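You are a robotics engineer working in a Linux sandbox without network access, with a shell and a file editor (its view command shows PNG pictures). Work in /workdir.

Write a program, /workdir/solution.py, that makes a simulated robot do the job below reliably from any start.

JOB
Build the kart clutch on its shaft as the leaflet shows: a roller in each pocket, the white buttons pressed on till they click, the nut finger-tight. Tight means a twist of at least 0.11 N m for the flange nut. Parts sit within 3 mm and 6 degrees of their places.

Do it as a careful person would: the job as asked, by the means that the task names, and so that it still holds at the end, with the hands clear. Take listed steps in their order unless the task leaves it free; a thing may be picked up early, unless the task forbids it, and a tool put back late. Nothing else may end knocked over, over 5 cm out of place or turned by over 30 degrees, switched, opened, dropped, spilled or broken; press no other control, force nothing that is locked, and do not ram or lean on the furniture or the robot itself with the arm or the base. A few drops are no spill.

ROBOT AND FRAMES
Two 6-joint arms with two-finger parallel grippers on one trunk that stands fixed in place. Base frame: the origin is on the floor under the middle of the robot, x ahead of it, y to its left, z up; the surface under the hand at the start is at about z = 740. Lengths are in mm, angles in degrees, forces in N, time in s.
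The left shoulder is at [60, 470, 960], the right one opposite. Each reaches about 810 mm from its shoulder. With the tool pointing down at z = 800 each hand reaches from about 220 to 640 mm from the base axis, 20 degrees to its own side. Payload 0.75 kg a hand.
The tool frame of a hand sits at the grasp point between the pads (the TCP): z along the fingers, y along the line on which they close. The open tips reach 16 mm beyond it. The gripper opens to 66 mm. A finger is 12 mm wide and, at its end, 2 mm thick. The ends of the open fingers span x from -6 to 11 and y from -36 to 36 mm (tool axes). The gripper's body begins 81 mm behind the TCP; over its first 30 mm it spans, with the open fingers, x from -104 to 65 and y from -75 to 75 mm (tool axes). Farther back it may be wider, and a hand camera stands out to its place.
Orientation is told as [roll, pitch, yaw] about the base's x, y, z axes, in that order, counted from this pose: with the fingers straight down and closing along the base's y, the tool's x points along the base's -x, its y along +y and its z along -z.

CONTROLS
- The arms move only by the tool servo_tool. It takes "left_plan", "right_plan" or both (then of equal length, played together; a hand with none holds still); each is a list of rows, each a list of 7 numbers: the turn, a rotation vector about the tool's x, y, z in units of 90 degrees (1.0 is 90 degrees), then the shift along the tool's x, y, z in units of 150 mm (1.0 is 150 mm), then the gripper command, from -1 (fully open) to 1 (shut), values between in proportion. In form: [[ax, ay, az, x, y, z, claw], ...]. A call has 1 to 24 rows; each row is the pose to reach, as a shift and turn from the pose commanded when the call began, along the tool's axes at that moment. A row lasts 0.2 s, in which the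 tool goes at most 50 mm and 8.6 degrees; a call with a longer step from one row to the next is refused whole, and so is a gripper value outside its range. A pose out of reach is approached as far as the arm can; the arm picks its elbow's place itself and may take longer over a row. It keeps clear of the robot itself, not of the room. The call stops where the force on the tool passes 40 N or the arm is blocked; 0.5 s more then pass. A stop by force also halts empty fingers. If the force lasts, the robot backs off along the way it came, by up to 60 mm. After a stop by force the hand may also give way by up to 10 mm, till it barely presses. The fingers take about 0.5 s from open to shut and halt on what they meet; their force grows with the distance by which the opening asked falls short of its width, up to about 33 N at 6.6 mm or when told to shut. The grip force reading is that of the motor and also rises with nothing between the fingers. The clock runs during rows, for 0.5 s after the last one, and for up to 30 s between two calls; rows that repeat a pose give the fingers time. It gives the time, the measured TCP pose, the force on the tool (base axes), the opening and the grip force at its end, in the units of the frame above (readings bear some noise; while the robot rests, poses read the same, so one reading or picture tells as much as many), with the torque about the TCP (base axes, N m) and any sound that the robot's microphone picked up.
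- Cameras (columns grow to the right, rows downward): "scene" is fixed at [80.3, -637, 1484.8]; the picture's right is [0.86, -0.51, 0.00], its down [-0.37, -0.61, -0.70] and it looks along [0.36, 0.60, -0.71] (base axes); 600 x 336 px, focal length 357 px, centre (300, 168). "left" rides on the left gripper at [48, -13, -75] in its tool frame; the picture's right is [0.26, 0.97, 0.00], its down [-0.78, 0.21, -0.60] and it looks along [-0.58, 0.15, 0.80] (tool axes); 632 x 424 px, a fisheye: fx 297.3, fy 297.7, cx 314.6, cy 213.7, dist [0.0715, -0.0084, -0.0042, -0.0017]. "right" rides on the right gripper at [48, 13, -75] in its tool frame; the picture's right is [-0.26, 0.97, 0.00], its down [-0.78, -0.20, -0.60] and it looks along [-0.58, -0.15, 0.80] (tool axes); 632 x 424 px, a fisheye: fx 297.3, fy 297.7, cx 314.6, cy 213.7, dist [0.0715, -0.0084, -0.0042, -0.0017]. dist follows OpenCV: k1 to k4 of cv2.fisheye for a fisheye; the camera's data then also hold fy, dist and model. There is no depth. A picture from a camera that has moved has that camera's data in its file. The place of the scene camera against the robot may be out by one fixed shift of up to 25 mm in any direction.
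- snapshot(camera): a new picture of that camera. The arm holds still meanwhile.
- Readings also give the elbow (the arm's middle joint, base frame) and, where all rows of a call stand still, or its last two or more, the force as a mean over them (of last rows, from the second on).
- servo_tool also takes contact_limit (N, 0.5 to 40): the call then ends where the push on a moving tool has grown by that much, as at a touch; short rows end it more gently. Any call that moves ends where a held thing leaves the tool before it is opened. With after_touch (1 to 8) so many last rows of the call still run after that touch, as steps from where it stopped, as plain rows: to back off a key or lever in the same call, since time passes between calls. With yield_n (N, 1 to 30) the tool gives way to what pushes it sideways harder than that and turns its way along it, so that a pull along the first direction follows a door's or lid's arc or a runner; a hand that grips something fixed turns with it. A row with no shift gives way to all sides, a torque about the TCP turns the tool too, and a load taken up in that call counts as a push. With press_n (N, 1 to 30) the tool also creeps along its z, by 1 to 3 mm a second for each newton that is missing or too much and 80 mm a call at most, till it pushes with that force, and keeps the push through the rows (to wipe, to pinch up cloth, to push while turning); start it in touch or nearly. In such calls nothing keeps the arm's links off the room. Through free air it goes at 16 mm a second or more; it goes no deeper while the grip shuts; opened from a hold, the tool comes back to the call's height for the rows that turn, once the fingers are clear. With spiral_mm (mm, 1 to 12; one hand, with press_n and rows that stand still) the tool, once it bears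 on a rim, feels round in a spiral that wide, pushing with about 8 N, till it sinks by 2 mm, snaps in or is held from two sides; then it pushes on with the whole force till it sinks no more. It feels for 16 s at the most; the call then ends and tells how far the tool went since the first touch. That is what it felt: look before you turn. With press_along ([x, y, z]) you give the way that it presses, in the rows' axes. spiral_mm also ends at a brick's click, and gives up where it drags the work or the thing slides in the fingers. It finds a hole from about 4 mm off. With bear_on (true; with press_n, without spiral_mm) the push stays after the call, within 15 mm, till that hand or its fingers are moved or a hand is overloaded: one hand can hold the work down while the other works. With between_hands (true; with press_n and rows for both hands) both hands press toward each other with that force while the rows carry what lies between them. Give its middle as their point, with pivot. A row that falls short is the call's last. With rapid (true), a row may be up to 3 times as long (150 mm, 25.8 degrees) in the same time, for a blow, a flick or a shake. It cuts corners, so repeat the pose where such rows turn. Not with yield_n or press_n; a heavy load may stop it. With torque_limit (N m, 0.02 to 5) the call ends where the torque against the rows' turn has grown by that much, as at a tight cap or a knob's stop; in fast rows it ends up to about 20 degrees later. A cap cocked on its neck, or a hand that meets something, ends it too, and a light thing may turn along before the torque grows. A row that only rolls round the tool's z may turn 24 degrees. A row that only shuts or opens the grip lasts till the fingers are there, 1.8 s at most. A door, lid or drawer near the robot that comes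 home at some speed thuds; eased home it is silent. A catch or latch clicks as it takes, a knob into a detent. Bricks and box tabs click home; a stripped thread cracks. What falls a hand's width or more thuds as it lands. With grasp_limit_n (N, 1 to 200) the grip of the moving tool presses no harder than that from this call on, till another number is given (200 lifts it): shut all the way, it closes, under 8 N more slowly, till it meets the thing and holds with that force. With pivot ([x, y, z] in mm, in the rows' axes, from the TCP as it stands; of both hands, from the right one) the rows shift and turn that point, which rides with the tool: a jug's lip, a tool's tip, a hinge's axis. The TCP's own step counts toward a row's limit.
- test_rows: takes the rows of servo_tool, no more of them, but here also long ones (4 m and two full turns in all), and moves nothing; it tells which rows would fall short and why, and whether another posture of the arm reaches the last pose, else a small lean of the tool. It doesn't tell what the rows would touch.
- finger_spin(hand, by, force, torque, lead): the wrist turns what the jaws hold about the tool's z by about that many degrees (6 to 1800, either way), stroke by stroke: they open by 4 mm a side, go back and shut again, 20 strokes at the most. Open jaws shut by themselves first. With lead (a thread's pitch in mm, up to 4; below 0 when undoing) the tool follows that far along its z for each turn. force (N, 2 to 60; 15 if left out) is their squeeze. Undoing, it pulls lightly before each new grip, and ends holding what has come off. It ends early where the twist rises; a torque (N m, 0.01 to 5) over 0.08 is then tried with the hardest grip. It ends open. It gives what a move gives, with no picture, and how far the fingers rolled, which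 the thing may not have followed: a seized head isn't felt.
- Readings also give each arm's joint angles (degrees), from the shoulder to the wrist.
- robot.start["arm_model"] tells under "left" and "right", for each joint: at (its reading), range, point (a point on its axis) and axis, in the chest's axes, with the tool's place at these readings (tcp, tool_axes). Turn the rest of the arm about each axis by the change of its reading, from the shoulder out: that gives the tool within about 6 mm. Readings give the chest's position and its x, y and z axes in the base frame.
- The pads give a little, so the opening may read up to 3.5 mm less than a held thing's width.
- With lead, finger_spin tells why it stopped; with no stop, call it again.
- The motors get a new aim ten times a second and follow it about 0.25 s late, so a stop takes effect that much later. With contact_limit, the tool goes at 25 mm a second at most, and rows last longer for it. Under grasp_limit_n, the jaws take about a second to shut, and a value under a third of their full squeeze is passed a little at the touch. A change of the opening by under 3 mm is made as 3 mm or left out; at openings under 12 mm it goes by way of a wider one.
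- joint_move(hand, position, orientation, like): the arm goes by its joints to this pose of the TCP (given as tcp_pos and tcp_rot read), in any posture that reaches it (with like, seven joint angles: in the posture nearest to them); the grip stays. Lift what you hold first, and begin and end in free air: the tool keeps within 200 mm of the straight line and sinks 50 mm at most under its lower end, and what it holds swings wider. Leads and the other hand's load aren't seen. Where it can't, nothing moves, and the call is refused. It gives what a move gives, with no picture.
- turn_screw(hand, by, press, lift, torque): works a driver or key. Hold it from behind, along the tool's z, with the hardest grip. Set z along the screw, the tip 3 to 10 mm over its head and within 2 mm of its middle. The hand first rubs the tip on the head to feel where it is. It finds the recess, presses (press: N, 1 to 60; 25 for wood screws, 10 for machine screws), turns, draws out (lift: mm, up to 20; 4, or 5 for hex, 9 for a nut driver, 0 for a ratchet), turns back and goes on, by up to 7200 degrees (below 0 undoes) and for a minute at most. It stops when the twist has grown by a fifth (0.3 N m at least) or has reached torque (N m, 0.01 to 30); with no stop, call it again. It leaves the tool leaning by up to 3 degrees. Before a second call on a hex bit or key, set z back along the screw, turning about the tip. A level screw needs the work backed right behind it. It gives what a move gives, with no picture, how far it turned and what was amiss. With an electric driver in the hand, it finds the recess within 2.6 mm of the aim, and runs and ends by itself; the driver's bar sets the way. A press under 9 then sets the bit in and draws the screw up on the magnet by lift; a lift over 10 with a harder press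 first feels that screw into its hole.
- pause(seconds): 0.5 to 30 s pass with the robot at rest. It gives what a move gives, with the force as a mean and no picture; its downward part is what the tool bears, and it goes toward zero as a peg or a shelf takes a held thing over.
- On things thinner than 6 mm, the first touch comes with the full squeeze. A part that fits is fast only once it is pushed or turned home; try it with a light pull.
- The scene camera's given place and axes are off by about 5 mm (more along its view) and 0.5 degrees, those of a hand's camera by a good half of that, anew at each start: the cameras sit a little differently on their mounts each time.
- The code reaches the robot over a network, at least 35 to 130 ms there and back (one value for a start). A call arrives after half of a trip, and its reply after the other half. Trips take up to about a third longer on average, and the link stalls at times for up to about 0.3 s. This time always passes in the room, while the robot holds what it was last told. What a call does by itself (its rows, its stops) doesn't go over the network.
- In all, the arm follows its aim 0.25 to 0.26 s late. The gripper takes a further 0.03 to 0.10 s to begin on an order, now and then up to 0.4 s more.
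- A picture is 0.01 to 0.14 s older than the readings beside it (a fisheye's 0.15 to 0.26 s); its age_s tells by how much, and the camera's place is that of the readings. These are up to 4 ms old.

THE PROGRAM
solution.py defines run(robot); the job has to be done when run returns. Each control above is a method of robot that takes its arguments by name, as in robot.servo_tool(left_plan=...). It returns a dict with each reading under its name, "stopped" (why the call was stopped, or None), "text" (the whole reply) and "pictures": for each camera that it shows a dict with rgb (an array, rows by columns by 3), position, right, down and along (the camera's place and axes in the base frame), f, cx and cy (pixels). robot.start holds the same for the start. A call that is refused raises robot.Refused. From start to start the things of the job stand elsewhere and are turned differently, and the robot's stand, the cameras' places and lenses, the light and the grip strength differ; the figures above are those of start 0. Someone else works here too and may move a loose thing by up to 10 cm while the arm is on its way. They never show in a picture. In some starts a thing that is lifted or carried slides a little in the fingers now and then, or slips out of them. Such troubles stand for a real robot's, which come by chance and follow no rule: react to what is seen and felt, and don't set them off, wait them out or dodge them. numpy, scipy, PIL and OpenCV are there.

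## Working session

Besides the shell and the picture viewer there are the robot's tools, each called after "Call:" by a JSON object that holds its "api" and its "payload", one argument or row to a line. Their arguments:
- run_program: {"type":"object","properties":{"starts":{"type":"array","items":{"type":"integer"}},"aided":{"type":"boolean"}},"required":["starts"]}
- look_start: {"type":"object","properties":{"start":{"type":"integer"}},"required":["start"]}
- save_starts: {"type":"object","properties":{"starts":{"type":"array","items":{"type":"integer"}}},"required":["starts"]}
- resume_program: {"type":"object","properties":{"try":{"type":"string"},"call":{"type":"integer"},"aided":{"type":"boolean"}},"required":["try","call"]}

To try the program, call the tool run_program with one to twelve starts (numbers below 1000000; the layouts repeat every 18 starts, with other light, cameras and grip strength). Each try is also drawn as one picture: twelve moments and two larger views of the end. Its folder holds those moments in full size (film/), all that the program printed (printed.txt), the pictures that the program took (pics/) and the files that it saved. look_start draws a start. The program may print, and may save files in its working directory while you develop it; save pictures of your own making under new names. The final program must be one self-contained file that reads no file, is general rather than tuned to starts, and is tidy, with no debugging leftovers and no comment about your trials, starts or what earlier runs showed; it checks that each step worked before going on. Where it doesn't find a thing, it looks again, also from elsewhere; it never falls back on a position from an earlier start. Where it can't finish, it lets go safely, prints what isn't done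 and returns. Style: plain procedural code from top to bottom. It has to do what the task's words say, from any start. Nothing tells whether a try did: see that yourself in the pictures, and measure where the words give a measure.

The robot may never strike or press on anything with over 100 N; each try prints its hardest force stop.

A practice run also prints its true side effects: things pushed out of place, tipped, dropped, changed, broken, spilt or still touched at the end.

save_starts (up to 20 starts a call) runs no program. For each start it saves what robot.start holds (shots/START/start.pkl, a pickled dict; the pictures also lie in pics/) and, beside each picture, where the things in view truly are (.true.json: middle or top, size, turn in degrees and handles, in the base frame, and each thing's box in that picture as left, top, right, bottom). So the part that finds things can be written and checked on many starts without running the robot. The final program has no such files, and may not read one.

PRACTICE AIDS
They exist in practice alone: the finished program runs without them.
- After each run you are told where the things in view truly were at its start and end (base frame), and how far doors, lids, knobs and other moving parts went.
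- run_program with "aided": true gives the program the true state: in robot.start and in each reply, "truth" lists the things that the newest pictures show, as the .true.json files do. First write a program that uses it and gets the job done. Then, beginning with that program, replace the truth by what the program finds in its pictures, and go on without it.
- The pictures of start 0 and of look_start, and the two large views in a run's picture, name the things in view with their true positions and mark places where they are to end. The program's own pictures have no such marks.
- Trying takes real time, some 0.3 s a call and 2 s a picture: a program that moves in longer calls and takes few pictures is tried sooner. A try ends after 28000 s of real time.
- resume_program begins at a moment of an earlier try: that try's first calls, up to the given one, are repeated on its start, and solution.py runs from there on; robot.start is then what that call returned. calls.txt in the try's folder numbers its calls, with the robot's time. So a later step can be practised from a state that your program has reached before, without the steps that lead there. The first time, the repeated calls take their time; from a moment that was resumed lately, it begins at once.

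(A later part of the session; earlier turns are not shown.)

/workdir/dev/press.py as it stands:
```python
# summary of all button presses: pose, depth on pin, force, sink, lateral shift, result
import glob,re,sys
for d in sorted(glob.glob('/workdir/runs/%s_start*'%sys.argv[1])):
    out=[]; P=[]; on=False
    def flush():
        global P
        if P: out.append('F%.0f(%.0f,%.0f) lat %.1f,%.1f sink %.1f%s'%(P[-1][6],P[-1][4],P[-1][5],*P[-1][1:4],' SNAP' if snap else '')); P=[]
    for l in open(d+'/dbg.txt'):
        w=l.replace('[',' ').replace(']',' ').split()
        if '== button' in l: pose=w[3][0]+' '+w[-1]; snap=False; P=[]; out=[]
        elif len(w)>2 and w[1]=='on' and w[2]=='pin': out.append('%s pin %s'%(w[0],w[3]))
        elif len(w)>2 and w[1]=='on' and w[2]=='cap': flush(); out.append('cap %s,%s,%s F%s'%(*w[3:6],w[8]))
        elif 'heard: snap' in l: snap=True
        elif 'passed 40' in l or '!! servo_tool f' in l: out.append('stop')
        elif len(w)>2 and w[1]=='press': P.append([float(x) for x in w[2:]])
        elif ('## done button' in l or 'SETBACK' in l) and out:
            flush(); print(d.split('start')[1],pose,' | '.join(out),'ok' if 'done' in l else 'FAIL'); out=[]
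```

```bash
cd /workdir; cat > dev/bz.py <<'E'
import glob,pickle,sys,numpy as np
for r in sys.argv[1:]:
  for d in sorted(glob.glob('/workdir/runs/%s_start*'%r)):
    fs=sorted(glob.glob(d+'/v*.pkl'),key=lambda f:int(f.split('/v')[-1][:-4]))
    last={}
    for f in fs[-14:]:
        t=pickle.load(open(f,'rb'))['truth'] or []
        for x in t:
            if 'button' in x['name']: last[x['name']]=(x['centre'][2],x['tilt'],x['foot_top_z'])
    print(d.split('/')[-1],list(last.values()))
E
python3 dev/bz.py 029 030 031 026; python3 - <<'E'
import pickle,numpy as np
np.set_printoptions(precision=1,suppress=True,linewidth=200)
for s in (45,84,61,36):
  L=pickle.load(open('/workdir/runs/031_start%d/log.pkl'%s,'rb'))
  for i,(n,k,kw,r,aim,load) in enumerate(L):
    if 'snap' in str(r.get('heard','')):
        h='left' if 'left_plan' in kw else 'right'
        print(s,h,r['heard'])
        for n,k,kw,r,_,_ in L[i-1:i+5]:
            print('   ',n,np.array(r[h+'_tcp_pos']),np.array(r.get(h+'_mean force',r[h+'_contact_force'])),r[h+'_width'])
E
```

```text
029_start38 [(839.0, 0, [828.0, 849.0])]
029_start42 [(746.0, 90, [737.0, 755.0])]
029_start44 [(839.0, 0, [828.0, 849.0])]
029_start46 [(839.0, 0, [828.0, 849.0])]
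029_start49 [(839.0, 0, [828.0, 849.0])]
029_start50 [(839.0, 0, [828.0, 849.0])]
029_start51 [(839.0, 0, [828.0, 849.0])]
029_start52 [(839.0, 0, [828.0, 849.0])]
029_start53 [(839.0, 0, [828.0, 849.0])]
029_start55 [(839.0, 0, [828.0, 849.0])]
030_start101 [(747.0, 90, [738.0, 755.0])]
030_start119 [(840.0, 0, [829.0, 850.0])]
030_start39 [(840.0, 0, [829.0, 850.0])]
030_start43 [(839.0, 0, [828.0, 849.0])]
030_start60 [(839.0, 0, [828.0, 849.0])]
030_start62 [(839.0, 0, [828.0, 849.0])]
030_start66 [(839.0, 0, [828.0, 849.0])]
030_start71 [(839.0, 0, [828.0, 849.0])]
030_start73 [(839.0, 0, [828.0, 849.0])]
030_start83 [(840.0, 0, [829.0, 850.0])]
031_start137 [(839.0, 0, [828.0, 849.0])]
031_start24 [(839.0, 0, [828.0, 849.0])]
031_start28 [(839.0, 0, [828.0, 849.0])]
031_start36 [(839.0, 0, [828.0, 849.0])]
031_start41 [(839.0, 0, [828.0, 849.0])]
031_start45 [(839.0, 0, [828.0, 849.0])]
031_start56 [(839.0, 0, [828.0, 849.0])]
031_start57 [(839.0, 0, [828.0, 849.0])]
031_start58 [(839.0, 0, [828.0, 849.0])]
031_start61 [(839.0, 0, [828.0, 849.0])]
031_start67 [(839.0, 0, [828.0, 849.0])]
031_start84 [(839.0, 0, [828.0, 849.0])]
026_start18 [(839.0, 0, [828.0, 849.0])]
026_start20 [(746.0, 90, [740.0, 753.0])]
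026_start21 [(839.0, 0, [828.0, 849.0])]
026_start23 [(839.0, 0, [828.0, 849.0])]
026_start25 [(839.0, 0, [828.0, 849.0])]
026_start26 [(839.0, 0, [828.0, 849.0])]
026_start27 [(839.0, 0, [828.0, 849.0])]
026_start31 [(839.0, 0, [828.0, 849.0])]
026_start40 [(839.0, 0, [828.0, 849.0])]
026_start48 [(839.0, 0, [828.0, 849.0])]
45 right snap
    416 [447.6 -89.3 844.4] [-0.4 -2.2 18.8] 11.7
    417 [447.3 -89.5 843.6] [ 0.6 -1.3 20.6] 11.7
    418 [447.3 -89.5 844.7] [1.1 0.9 0. ] 11.7
    419 [447.3 -89.5 844.8] [ 0.8  0.9 -0.4] 11.7
    420 [447.3 -88.5 844.3] [ 1.6  2.5 -0.8] 20.7
    421 [445.3 -89.1 882.6] [-0.  -0.4 -2.8] 20.7
45 left snap
    452 [526.8 -74.2 846.8] [-2.9  3.4 21.6] 11.7
    453 [526.7 -73.6 845.4] [-1.6  2.5 24.8] 12.1
    454 [527.3 -76.8 846.9] [ 1.  -0.8  0.1] 12.1
    455 [527.5 -77.  847.2] [ 0.1  0.2 -0.2] 12.1
    456 [528.1 -77.4 848. ] [-0.7  0.6 -0.1] 21.1
    457 [528.  -77.2 885.1] [ 0.2 -0.8 -2.7] 21.1
45 right snap
    511 [ 493.4 -163.   842.3] [-2.3 -1.  31.2] 12.1
    512 [ 492.6 -163.6  839.4] [-3.4 -1.3 33. ] 12.1
    513 [ 490.9 -162.7  840.3] [ 4.1  1.7 -2.5] 11.7
    514 [ 491.  -162.6  840.5] [-0.1  0.  -0.5] 11.7
    515 [ 491.2 -162.1  841.3] [-0.1  0.   0.2] 20.7
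    516 [ 488.8 -162.4  861.6] [ 0.2 -0.3 -2.8] 20.7
84 right snap
    424 [492.9  36.  838.5] [-1.3 -1.4 22.9] 11.9
    425 [493.1  35.8 837.4] [-0.1 -1.7 26.7] 11.9
    426 [492.7  36.8 838.8] [ 0.6  0.4 -0.6] 11.9
    427 [492.7  36.8 838.8] [-1.2 -1.9 -0.7] 11.9
    428 [492.5  37.  839. ] [-1.8 -1.4  0.4] 20.9
    429 [492.9  37.2 860.7] [ 1.9  1.4 -2.7] 20.9
84 left snap
    504 [518.  103.7 841.4] [-0.8  2.6 23.7] 11.9
    505 [518.3 103.8 840. ] [-0.9  3.  27.4] 11.9
    506 [516.9 103.4 842.3] [ 4.  -4.8 -4.5] 11.9
    507 [516.8 103.3 842.3] [-2.   5.4 -3.3] 11.9
    508 [516.9 103.3 843.4] [ 0.3 -0.4 -0.1] 20.9
    509 [517.3 101.6 883.6] [ 0.5 -1.1 -2.5] 20.9
84 right snap
    559 [448.2  95.4 845. ] [ 2.8  3.6 21.7] 11.9
    560 [448.   94.3 844. ] [ 0.7  1.4 24.6] 11.9
    561 [450.   95.3 845.9] [2.3 2.3 0.3] 11.9
    562 [450.   95.3 846. ] [-2.2 -1.9  0.9] 11.9
    563 [449.5  95.  845.8] [-2.3 -2.3 -0.4] 20.9
    564 [450.2  93.3 888.9] [-0.3 -0.4 -2.6] 20.9
61 right snap
    418 [477.7 -58.1 848.2] [-1.5 -2.6 16.1] 11.6
    419 [477.9 -58.  847.1] [-0.7 -2.1 18.8] 11.6
    420 [476.6 -57.1 848.5] [ 1.4  3.3 -0.4] 11.6
    421 [476.6 -57.2 848.6] [ 1.2  1.2 -0.1] 11.6
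    422 [476.8 -57.2 848.9] [ 1.1  1.5 -0.3] 20.7
    423 [476.2 -57.8 887.6] [ 0.6  0.6 -2.7] 20.7
61 left snap
    474 [409.  -21.8 843.4] [ 0.7 -1.  25.1] 11.6
    475 [408.6 -21.7 842.2] [-0.3  3.  28.3] 11.9
    476 [408.2 -21.5 844.6] [ 0.9 -2.4 -1. ] 11.9
    477 [408.3 -21.8 844.7] [ 1.2 -0.3 -0.3] 11.9
    478 [408.  -21.6 844.5] [ 0.6 -1.1 -0.5] 20.7
    479 [407.3 -22.7 883.5] [ 0.9 -1.4 -1.9] 20.7
61 left snap
    566 [416.4 -93.1 844.3] [ 1.5 -2.9 23. ] 11.6
    567 [415.2 -92.7 843.4] [-1.3  2.8 25.3] 11.6
    568 [416.8 -93.6 844.7] [ 1.7 -3.2  1.8] 11.6
    569 [417.3 -93.6 845. ] [1.  0.7 0. ] 11.6
    570 [417.5 -93.8 845.5] [-1.8  4.7  0.4] 20.7
    571 [416.4 -95.  881.9] [ 0.3 -1.1 -2.4] 20.7
36 right snap
    389 [484.3 -49.6 846.6] [-2.7 -1.  21.7] 11.8
    390 [484.6 -49.9 845.4] [-0.3  0.8 23.7] 11.8
    391 [483.1 -50.8 847.3] [ 0.  -0.3  0.7] 11.8
    392 [482.9 -50.8 847.5] [-1.5 -1.1 -0.5] 11.8
    393 [482.4 -50.8 847.6] [-2.4 -1.5 -0. ] 20.8
    394 [481.9 -51.7 886.1] [ 0.   0.1 -2.6] 20.8
36 right snap
    470 [388.5 -30.7 845. ] [-0.7 -1.4 18.8] 11.8
    471 [389.  -30.9 843.8] [-0.8 -0.6 22.8] 11.8
    472 [389.3 -33.1 845.4] [ 0.2 -0.1 -1. ] 11.8
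    473 [389.4 -33.1 845.5] [ 0.4  0.9 -0.7] 11.8
    474 [389.9 -33.6 845.9] [0.7 1.6 0.2] 20.8
    475 [389.8 -35.6 883.7] [ 0.1  0.1 -2.4] 20.8
36 right snap
    519 [428.  -95.6 845. ] [-1.1 -3.4 21.4] 11.8
    520 [428.1 -95.7 844.5] [-0.4 -2.5 25.4] 11.8
    521 [427.2 -95.1 845.9] [0.8 1.2 0.3] 11.8
    522 [427.1 -94.8 846.1] [0.4 0.3 1. ] 11.8
    523 [427.8 -93.9 846.5] [1.3 2.1 0.2] 20.8
    524 [427.4 -94.6 892.8] [-0.2 -0.2 -3. ] 20.8
```

```bash
cd /workdir; cat > dev/bz.py <<'E'
import glob,pickle,sys,numpy as np
for r in sys.argv[1:]:
  for d in sorted(glob.glob('/workdir/runs/%s_start*'%r)):
    fs=sorted(glob.glob(d+'/v*.pkl'),key=lambda f:int(f.split('/v')[-1][:-4]))
    seq=[]
    for f in fs[30:]:
        t=pickle.load(open(f,'rb'))['truth'] or []
        b=tuple(sorted(int(x['centre'][2]) for x in t if 'button' in x['name'] and 835<x['centre'][2]<843))
        if b and (not seq or seq[-1][1]!=b): seq.append((int(f.split('/v')[-1][:-4]),b))
    print(d.split('/')[-1],' '.join('%d:%s'%(n,''.join(str(z-830 if z<840 else 'ABC'[z-840]) for z in b)) for n,b in seq))
E
python3 dev/bz.py 029 030 031 026
```

```text
029_start38 442:A 457:9 518:9A 532:99 597:99A 607:999
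029_start42 412:9 568:9C 586:9 647:79 698:9 763:89 791:9 856:9B 886:9 916:89 948:9 974:79 1004:9
029_start44 460:A 521:9 560:9A 571:99 619:99A 634:999
029_start46 492:A 504:9 524:9A 535:99 563:9AA 574:999
029_start49 448:A 461:9 517:9A 528:99 572:99A 586:999
029_start50 394:A 404:9 442:9A 454:99 479:99A 489:999
029_start51 442:B 452:9 495:9A 508:99 535:99A 545:999
029_start52 372:A 384:9 428:9A 443:99 485:99A 497:999
029_start53 436:A 488:B 503:9 565:9A 580:99 620:99A 649:99 671:99A 685:999
029_start55 445:A 460:9 482:9A 496:99 519:999
030_start101 547:A 569:9 611:9A 633:99
030_start119 417:A 614:8 618:9 635:A 678:8 682:A 690:8 711:A 766:7 770:8 799:8A 814:A
030_start39 399:A 417:9 438:9A 560:99 576:9A 657:8B 661:8C 701:8B 715:9A 727:99 747:9A
030_start43 375:9 490:9A 515:99
030_start60 458:9 512:9A 585:9 608:9A 687:9B 700:9 718:9A 756:99 796:99A 815:999 899:99 908:999
030_start62 432:A 450:9 490:9B 513:99 551:99A 570:999
030_start66 444:A 573:9 598:9A 646:99 701:99C 760:99A 796:99 836:699 880:99
030_start71 447:A 473:9 494:9A 608:9 626:9A 645:99 683:99A 702:999
030_start73 531:A 732:9 757:9A 774:99 815:99B 864:999
030_start83 461:A 668:9B 690:9A 824:99 828:9A 857:89A 871:9A 924:7B 928:9A 945:79A 995:9A
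031_start137 451:A 464:9 501:9C 511:99 532:9 542:99 550:99A 564:999
031_start24 433:9 475:99 530:99A 541:999 636:99 747:999
031_start28 455:A 467:9 488:99 525:99A 535:999
031_start36 384:9 466:9A 478:99 514:99A 527:999
031_start41 434:A 446:9 470:9A 481:99 520:99A 531:999
031_start45 412:A 424:9 447:9A 463:99 503:99A 519:999
031_start56 429:A 446:9 486:9A 514:9 537:9A 548:99 589:9AA 600:999
031_start57 449:A 462:9 484:9A 498:99 545:9BB 558:999
031_start58 385:A 395:9 437:9A 452:99 494:99A 506:999
031_start61 415:A 426:9 468:9C 485:99 542:9 561:9A 577:999 581:99 605:999 608:99 617:999 632:99 641:999
031_start67 473:A 486:9 511:9A 539:9 596:79 600:9 613:9A 629:99 673:99A 684:999 741:99 756:999 759:99 774:999 778:99 793:999 797:99 815:999 839:99 890:999
031_start84 419:A 435:9 488:9A 492:9 512:99 554:99A 570:999
026_start18 411:A 426:9 465:9A 480:99 522:99B 535:999
026_start20 
026_start21 418:A 430:9 456:9A 466:99 515:99A 528:999
026_start23 432:9 466:9A 476:99 519:99A 534:999
026_start25 404:A 414:9 453:A 466:99 521:9 533:99 539:99A 566:99 575:9 580:99 591:99A 602:999 605:99 626:999 630:99 640:999 661:99 672:999
026_start26 422:A 435:9 485:9A 500:99 538:99A 547:999
026_start27 429:A 446:9 483:9A 499:99 534:99A 544:999
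026_start31 448:9 471:9A 486:99 534:AA 558:99 582:99A 592:999
026_start40 361:A 373:9 413:9A 431:99 456:9 475:9B 490:999 494:99 516:999 519:99 532:999 544:99 562:999 567:99 571:999
026_start48 428:A 444:9 470:9A 481:99 522:99A 538:999 801:9 808:999 811:9 815:999 821:9 830:999 837:9 840:999 843:9 847:999 853:9 858:999 861:9 868:999 871:9 875:999 878:99 881:999 921:9 928:999 931:9 935:999 941:99
```

```bash
cd /workdir; python3 dev/press.py 030; python3 dev/press.py 029 | grep -v 'SNAP ok$'; grep -h -o "heard: [^|]*" runs/0{26,29,30,31}_start*/dbg.txt | sort | uniq -c
```

```text
101 r -180/-45 547 pin -0.56 | F7(2,0) lat -0.1,1.7 sink 0.3 | cap -1.2,-1.7,-1. F3.6 | F21(5,3) lat -1.7,4.8 sink 3.1 SNAP ok
101 l 100/-45 611 pin -1.89 | F7(3,-2) lat 1.1,-0.3 sink 1.4 | cap -1.1,0.9,0.1 F3.9 | F14(-0,-0) lat 1.0,-1.0 sink 2.3 SNAP ok
119 r -180/-55 417 pin 1.33 | F7(0,0) lat 0.5,0.2 sink 0.7 | cap -0.9,-0.4,0.2 F4.4 | F37(1,0) lat 5.8,-0.6 sink 28.1 | cap -0.3,-1.6,3.1 F1.5 | F40(3,1) lat 4.4,-0.9 sink 25.8 FAIL
119 r -100/-45 614 pin 19.11 FAIL
119 r -180/-45 678 pin 2.87 | 690 pin 4.45 | F7(-1,-1) lat 2.0,6.5 sink 10.0 FAIL
119 r -110/-45 766 pin 17.49 | 799 pin 0.16 FAIL
39 r -180/-45 399 pin 0.65 | F8(0,0) lat 0.7,-0.6 sink 1.2 | cap -0.7,-1.5,-0.2 F3.6 | F14(-1,-1) lat 2.1,-1.3 sink 2.6 SNAP ok
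39 r -180/-55 438 pin 2.09 | F8(-1,-2) lat -0.2,0.7 sink 0.4 | cap -1.4,-1.6,-0.2 F4. | F37(-4,-3) lat 9.3,-0.6 sink 25.5 | cap -0.8,-0.7,1.4 F1.7 | F38(-6,-5) lat 8.8,1.1 sink 26.2 FAIL
39 r -70/-45 657 pin 17.90 | 701 pin 18.37 FAIL
43 r -100/-55 375 pin 0.56 | F6(-1,-1) lat -0.5,0.2 sink 0.0 | cap -0.,-1.4,0.7 F5.3 | F14(1,-1) lat -3.7,1.7 sink 3.1 SNAP ok
43 l -180/-45 490 pin 3.46 | F8(-0,1) lat 0.4,-1.1 sink 1.6 | cap -0.8,0.1,1.1 F3. | F21(-1,3) lat -0.2,-2.1 sink 3.9 SNAP ok
60 r -170/-55 458 pin 4.34 | F7(-0,-1) lat 0.0,-0.5 sink 0.5 | cap -0.7,-1.8,-2.8 F5. | F1(-0,1) lat 16.7,11.7 sink 60.3 SNAP ok
60 r -90/-50 512 pin 0.04 | F6(-2,-2) lat 0.1,0.5 sink 0.7 | cap -0.4,-1.1,-1.8 F3.9 | F36(1,1) lat 8.7,6.6 sink 24.8 | cap -0.8,-0.9,-1.7 F3.8 | F39(2,1) lat 2.6,2.8 sink 3.6 FAIL
60 l -170/-45 608 pin -0.40 | F7(1,0) lat -0.6,-0.7 sink 1.5 | cap -1.1,0.9,0.4 F3.9 | F37(-1,2) lat -0.2,3.3 sink 3.4 | cap -1.3,0.6,0.8 F4.3 | F38(1,4) lat -3.8,-5.5 sink 7.5 FAIL
60 l 70/-45 718 pin 1.80 | F6(-2,2) lat -0.7,0.1 sink 0.7 | cap -0.1,1.,0.1 F3.7 | F36(-4,2) lat -4.4,-0.0 sink 3.9 | cap -0.5,0.6,0.7 F3.7 | F26(-2,1) lat -1.8,1.0 sink 3.1 SNAP ok
60 l -180/-45 796 pin 3.85 | F6(0,-1) lat -0.6,0.8 sink 0.3 | cap -0.8,0.6,0.4 F3.8 | F22(-0,-0) lat 0.8,2.3 sink 3.1 SNAP ok
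62 r -180/-50 432 pin 0.62 | F8(-2,-2) lat 1.8,-1.0 sink 1.7 | cap -1.6,-0.6,-0.5 F4.2 | F15(-1,-1) lat 0.5,-2.2 sink 2.3 SNAP ok
62 l 100/-45 490 pin 0.79 | F7(-2,2) lat 0.5,-1.2 sink 1.6 | cap -1.2,1.8,0.1 F3.9 | F22(-2,2) lat -0.4,-2.5 sink 3.2 SNAP ok
62 r -100/-45 551 pin 0.06 | F7(0,-0) lat 0.7,0.6 sink 0.7 | cap -1.9,0.6,0.1 F4.1 | F18(1,0) lat 0.3,2.0 sink 2.5 SNAP ok
66 l 80/-55 444 pin 1.11 | F8(-3,1) lat -0.9,-0.2 sink 1.0 | cap 0.,1.6,0.4 F4.2 | F31(-1,3) lat 20.0,-30.8 sink 98.2 | cap -0.3,1.1,1. F3.9 | F36(-4,2) lat 19.5,-31.6 sink 97.6 FAIL
66 l 100/-45 552 pin -1.24 | F7(-1,1) lat -0.7,0.1 sink 0.8 | cap -1.5,1.5,0.6 F3.8 | F21(-3,1) lat -1.5,-0.9 sink 4.1 SNAP ok
66 r -160/-55 598 pin -0.02 | F7(-1,-0) lat 0.5,-0.2 sink 0.8 | cap -0.7,0.1,1. F3.4 | F36(-3,-5) lat 5.8,-1.6 sink 4.7 | cap -0.4,-0.6,1.1 F3.1 | F38(-2,-3) lat 4.0,-1.0 sink 4.7 SNAP ok
66 r -100/-50 701 pin 1.48 | F6(0,0) lat -0.2,1.2 sink 3.8 | cap -0.5,-1.1,1.2 F3.4 | F34(7,7) lat 24.4,28.5 sink 97.4 | cap -0.5,0.2,4.2 F0.9 | F38(-4,-2) lat 9.3,6.4 sink 27.1 FAIL
66 l -160/-45 836 pin -1.13 | F6(-1,2) lat 0.9,-0.3 sink 3.0 | cap -0.6,0.8,3.1 F1.5 | F38(-2,1) lat -0.6,0.2 sink 1.9 | cap -0.4,2.2,1.9 F0.9 | F37(-0,2) lat -1.6,-0.7 sink 3.5 FAIL
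71 l -180/-45 447 pin -0.89 | F6(-1,2) lat -0.0,-0.4 sink 1.0 | cap -1.4,1.7,0.3 F3.7 | F24(-1,3) lat 0.3,1.3 sink 3.4 SNAP ok
71 r -180/-55 494 pin -0.07 | F7(-1,-2) lat 0.2,0.0 sink 0.7 | cap -1.,-0.8,0.5 F4.6 | F36(-5,-3) lat 10.4,0.7 sink 27.0 | cap 0.1,-0.7,3.9 F1.5 | F39(2,2) lat 6.2,-4.1 sink 26.3 FAIL
71 r -90/-45 626 pin -0.03 | F7(-1,-2) lat -0.3,0.2 sink 1.2 | cap -0.8,-0.8,0.6 F4.9 | F22(-2,-2) lat -1.3,0.8 sink 3.0 SNAP ok
71 r -170/-45 683 pin 0.18 | F6(-1,-2) lat 0.6,-0.3 sink 1.1 | cap -1.1,-1.2,0.5 F4.6 | F19(-1,-2) lat -0.6,1.5 sink 2.9 SNAP ok
73 r -80/-45 531 pin 0.05 | F7(-4,-1) lat -0.1,0.2 sink 0.2 | cap -1.1,-1.1,0.3 F4.8 | F37(-0,0) lat -2.5,-0.1 sink 3.9 | cap -1.2,-1.1,1. F4.3 | F37(-4,-0) lat -4.8,0.8 sink 3.5 FAIL
73 r -180/-45 613 pin -0.33 | F6(1,0) lat 0.1,-0.4 sink 0.1 | cap -0.6,-1.4,-0.5 F5.8 | F38(-1,-2) lat 1.4,-2.1 sink 3.8 | cap -0.2,-2.3,-0.3 F4.7 | F35(-3,-2) lat 3.4,-3.5 sink 4.0 FAIL
73 r 130/-45 698 pin -0.66 | F7(-2,-1) lat -0.0,-1.1 sink 0.9 | cap -0.2,-1.3,0. F4.7 | F38(-2,-1) lat -0.6,-5.3 sink 2.6 | cap 0.4,-1.,0.3 F4.9 | F31(1,2) lat -0.7,-4.3 sink 2.9 SNAP ok
73 r -110/-45 757 pin -0.65 | F7(1,0) lat 0.1,1.0 sink 1.2 | cap -1.3,-0.5,0.8 F6.3 | F11(-1,1) lat 0.3,0.7 sink 1.6 SNAP ok
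73 r -60/-40 815 pin -1.01 | F8(4,1) lat -0.3,0.5 sink 1.8 | cap -2.3,-1.8,0.7 F3.7 | F37(-2,-1) lat -1.9,-0.9 sink 3.2 | cap -1.6,-1.4,0.2 F3.3 | F38(-0,0) lat -4.9,0.6 sink 4.4 SNAP ok
83 r -180/-55 461 pin 0.61 | F7(-1,-1) lat 0.2,-0.2 sink 0.6 | cap -0.4,1.7,1.2 F4.8 | F36(-5,-4) lat 9.6,-0.1 sink 26.2 | cap -0.5,-0.2,3.1 F1.5 | F37(1,0) lat 6.8,-2.1 sink 26.0 FAIL
83 l 100/-45 668 pin 1.10 | F7(-1,1) lat 0.7,-0.9 sink 1.4 | cap -0.8,1.2,-0.3 F4.1 | F18(-3,2) lat 2.3,-1.1 sink 3.9 SNAP ok
83 r -180/-45 824 pin 4.35 | 857 pin -1.72 FAIL
83 r -110/-45 924 pin 18.48 | 945 pin -1.91 | F7(-1,-1) lat -0.5,2.3 sink 1.7 | cap -1.2,-0.1,2.8 F2.7 | F38(1,-0) lat 5.1,9.5 sink 24.6 | cap -0.,-0.4,3.5 F1.9 | F36(-0,-2) lat 4.0,12.7 sink 24.6 FAIL
42 r -160/-50 548 pin 15.55 | 568 pin 1.01 FAIL
42 r -180/-45 647 pin 13.98 | 698 pin 5.55 FAIL
42 r -90/-45 763 pin -0.02 | F37(1,1) lat 2.6,3.2 sink 12.0 FAIL
42 r -100/-45 856 pin 0.83 | F38(2,-0) lat -3.7,10.9 sink 13.9 FAIL
42 r -70/-45 916 pin -1.73 | F34(1,6) lat 2.3,-3.4 sink 14.3 FAIL
42 r -160/-45 974 pin -1.57 | F37(1,2) lat 3.5,2.1 sink 13.5 FAIL
44 r -180/-55 460 pin 0.28 | F38(-0,-3) lat -0.4,-2.2 sink 5.5 FAIL
53 l -180/-45 381 pin 5.00 | F37(-5,9) lat -0.7,-1.7 sink 2.6 FAIL
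53 l -160/-50 436 pin -0.09 | F37(-4,10) lat -3.1,-3.8 sink 6.9 FAIL
53 r -100/-45 620 pin 0.99 | F39(-1,-2) lat 1.1,3.8 sink 8.2 FAIL
    109 heard: snap
      2 heard: snap 
      3 heard: thud 
```

```bash
cd /workdir; python3 - <<'E'
L=[l.split() for l in open('runs/034_start201/calls.txt')]
t=[float(l[1]) for l in L]
s=''
for i in range(330,620):
    s+=('\n%d: '%(i+1) if L[i][3]=='snapshot' else '%.1f%s '%(t[i]-t[i-1],'J' if L[i][3]=='joint_move' else ''))
print(s)
E
cat runs/034_start201/printed.txt; ls runs/034_start201/pics | wc -l; cat dev/pv.py
```

```text
1.6 1.1 
333: 3.9 3.2 1.1 
337: 3.4 2.4 2.7 2.6 2.7 1.0 1.6 3.3 3.5 1.1 
348: 4.7 3.4 1.0 
352: 3.0 2.5 3.2 2.5 1.6 1.0 
359: 4.4 4.0 3.9 1.0 
364: 3.3 2.4 2.7 2.6 1.1 1.6 3.3 2.9 1.0 
374: 6.6 5.1 1.0 
378: 3.0 3.1 1.6 1.1 
383: 4.1 3.6 1.0 
387: 3.2 2.9 2.6 1.1 1.7 3.5 3.3 1.0 
396: 4.7 3.3 1.0 
400: 3.1 3.0 1.7 1.0 
405: 3.9 3.5 1.0 
409: 3.3 2.7 2.6 1.0 1.7 3.5 3.7 3.6 1.0 
419: 6.6 1.0 
422: 3.5 2.5 3.0 2.4 1.7 1.0 
429: 4.5 3.9 3.8 1.1 
434: 3.2 2.7 2.6 2.7 1.0 
440: 2.4 1.9 1.8 1.9 1.8 1.9 1.8 1.1 1.6 3.3 3.7 1.0 
453: 4.5 3.3 1.0 
457: 3.7 3.2 1.7 1.0 
462: 4.4 3.9 3.8 1.1 
467: 3.3 2.4 2.7 2.6 2.7 1.0 
474: 2.3 1.9 1.8 1.8 1.9 1.8 1.9 1.8 1.8 1.1 1.6 3.3 4.6 1.0 
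489: 7.8 4.6 1.1 
493: 6.3 3.5 1.0 
497: 3.7 3.2 1.6 1.1 
502: 3.9 3.4 3.1 2.8 2.7 1.0 1.6 2.9 4.3 4.0 4.1 1.0 
515: 3.5 3.0 1.7 1.0 
520: 4.7 4.2 1.0 
524: 3.3 2.5 2.6 2.7 2.6 1.1 
531: 2.4 1.9 1.8 1.8 1.1 1.6 3.3 3.9 1.1 
541: 4.4 3.5 1.0 
545: 3.3 3.1 1.6 1.0 
550: 4.1 3.5 1.0 
554: 3.0 2.9 2.8 2.7 3.4 1.1 1.6 3.1 3.1 1.1 
565: 6.0 1.0 
568: 3.1 2.9 2.4 1.7 1.0 
574: 4.7 1.0 1.7 3.1 3.9 3.8 1.0 
582: 4.6 3.6 1.1 
586: 3.1 2.9 2.4 2.5 1.6 1.1 
593: 5.7 1.0 
596: 2.7 2.9 2.6 2.7 1.0 1.7 2.8 3.4 1.0 
606: 7.9 3.4 3.5 1.0 
611: 3.0 3.0 2.5 1.6 1.1 
617: 3.2 1.0 2.5 
setback: the nut slipped out of the fingers
setback: the right arm was held up on its way
the clutch is built
212
import sys,glob,cv2,numpy as np
d='/workdir/runs/'+sys.argv[1]; cols=int(sys.argv[2]); sc=float(sys.argv[3]); ims=[]
for n in sys.argv[4:]:
    f=glob.glob(d+'/pics/%03d_*.png'%int(n))[0]; im=cv2.resize(cv2.imread(f),None,fx=sc,fy=sc,interpolation=cv2.INTER_AREA)
    cv2.putText(im,n,(5,18),0,0.6,(0,255,255),2); ims.append(im)
while len(ims)%cols: ims.append(0*ims[0])
cv2.imwrite('/tmp/a.png',np.vstack([np.hstack(ims[i:i+cols]) for i in range(0,len(ims),cols)]))
```

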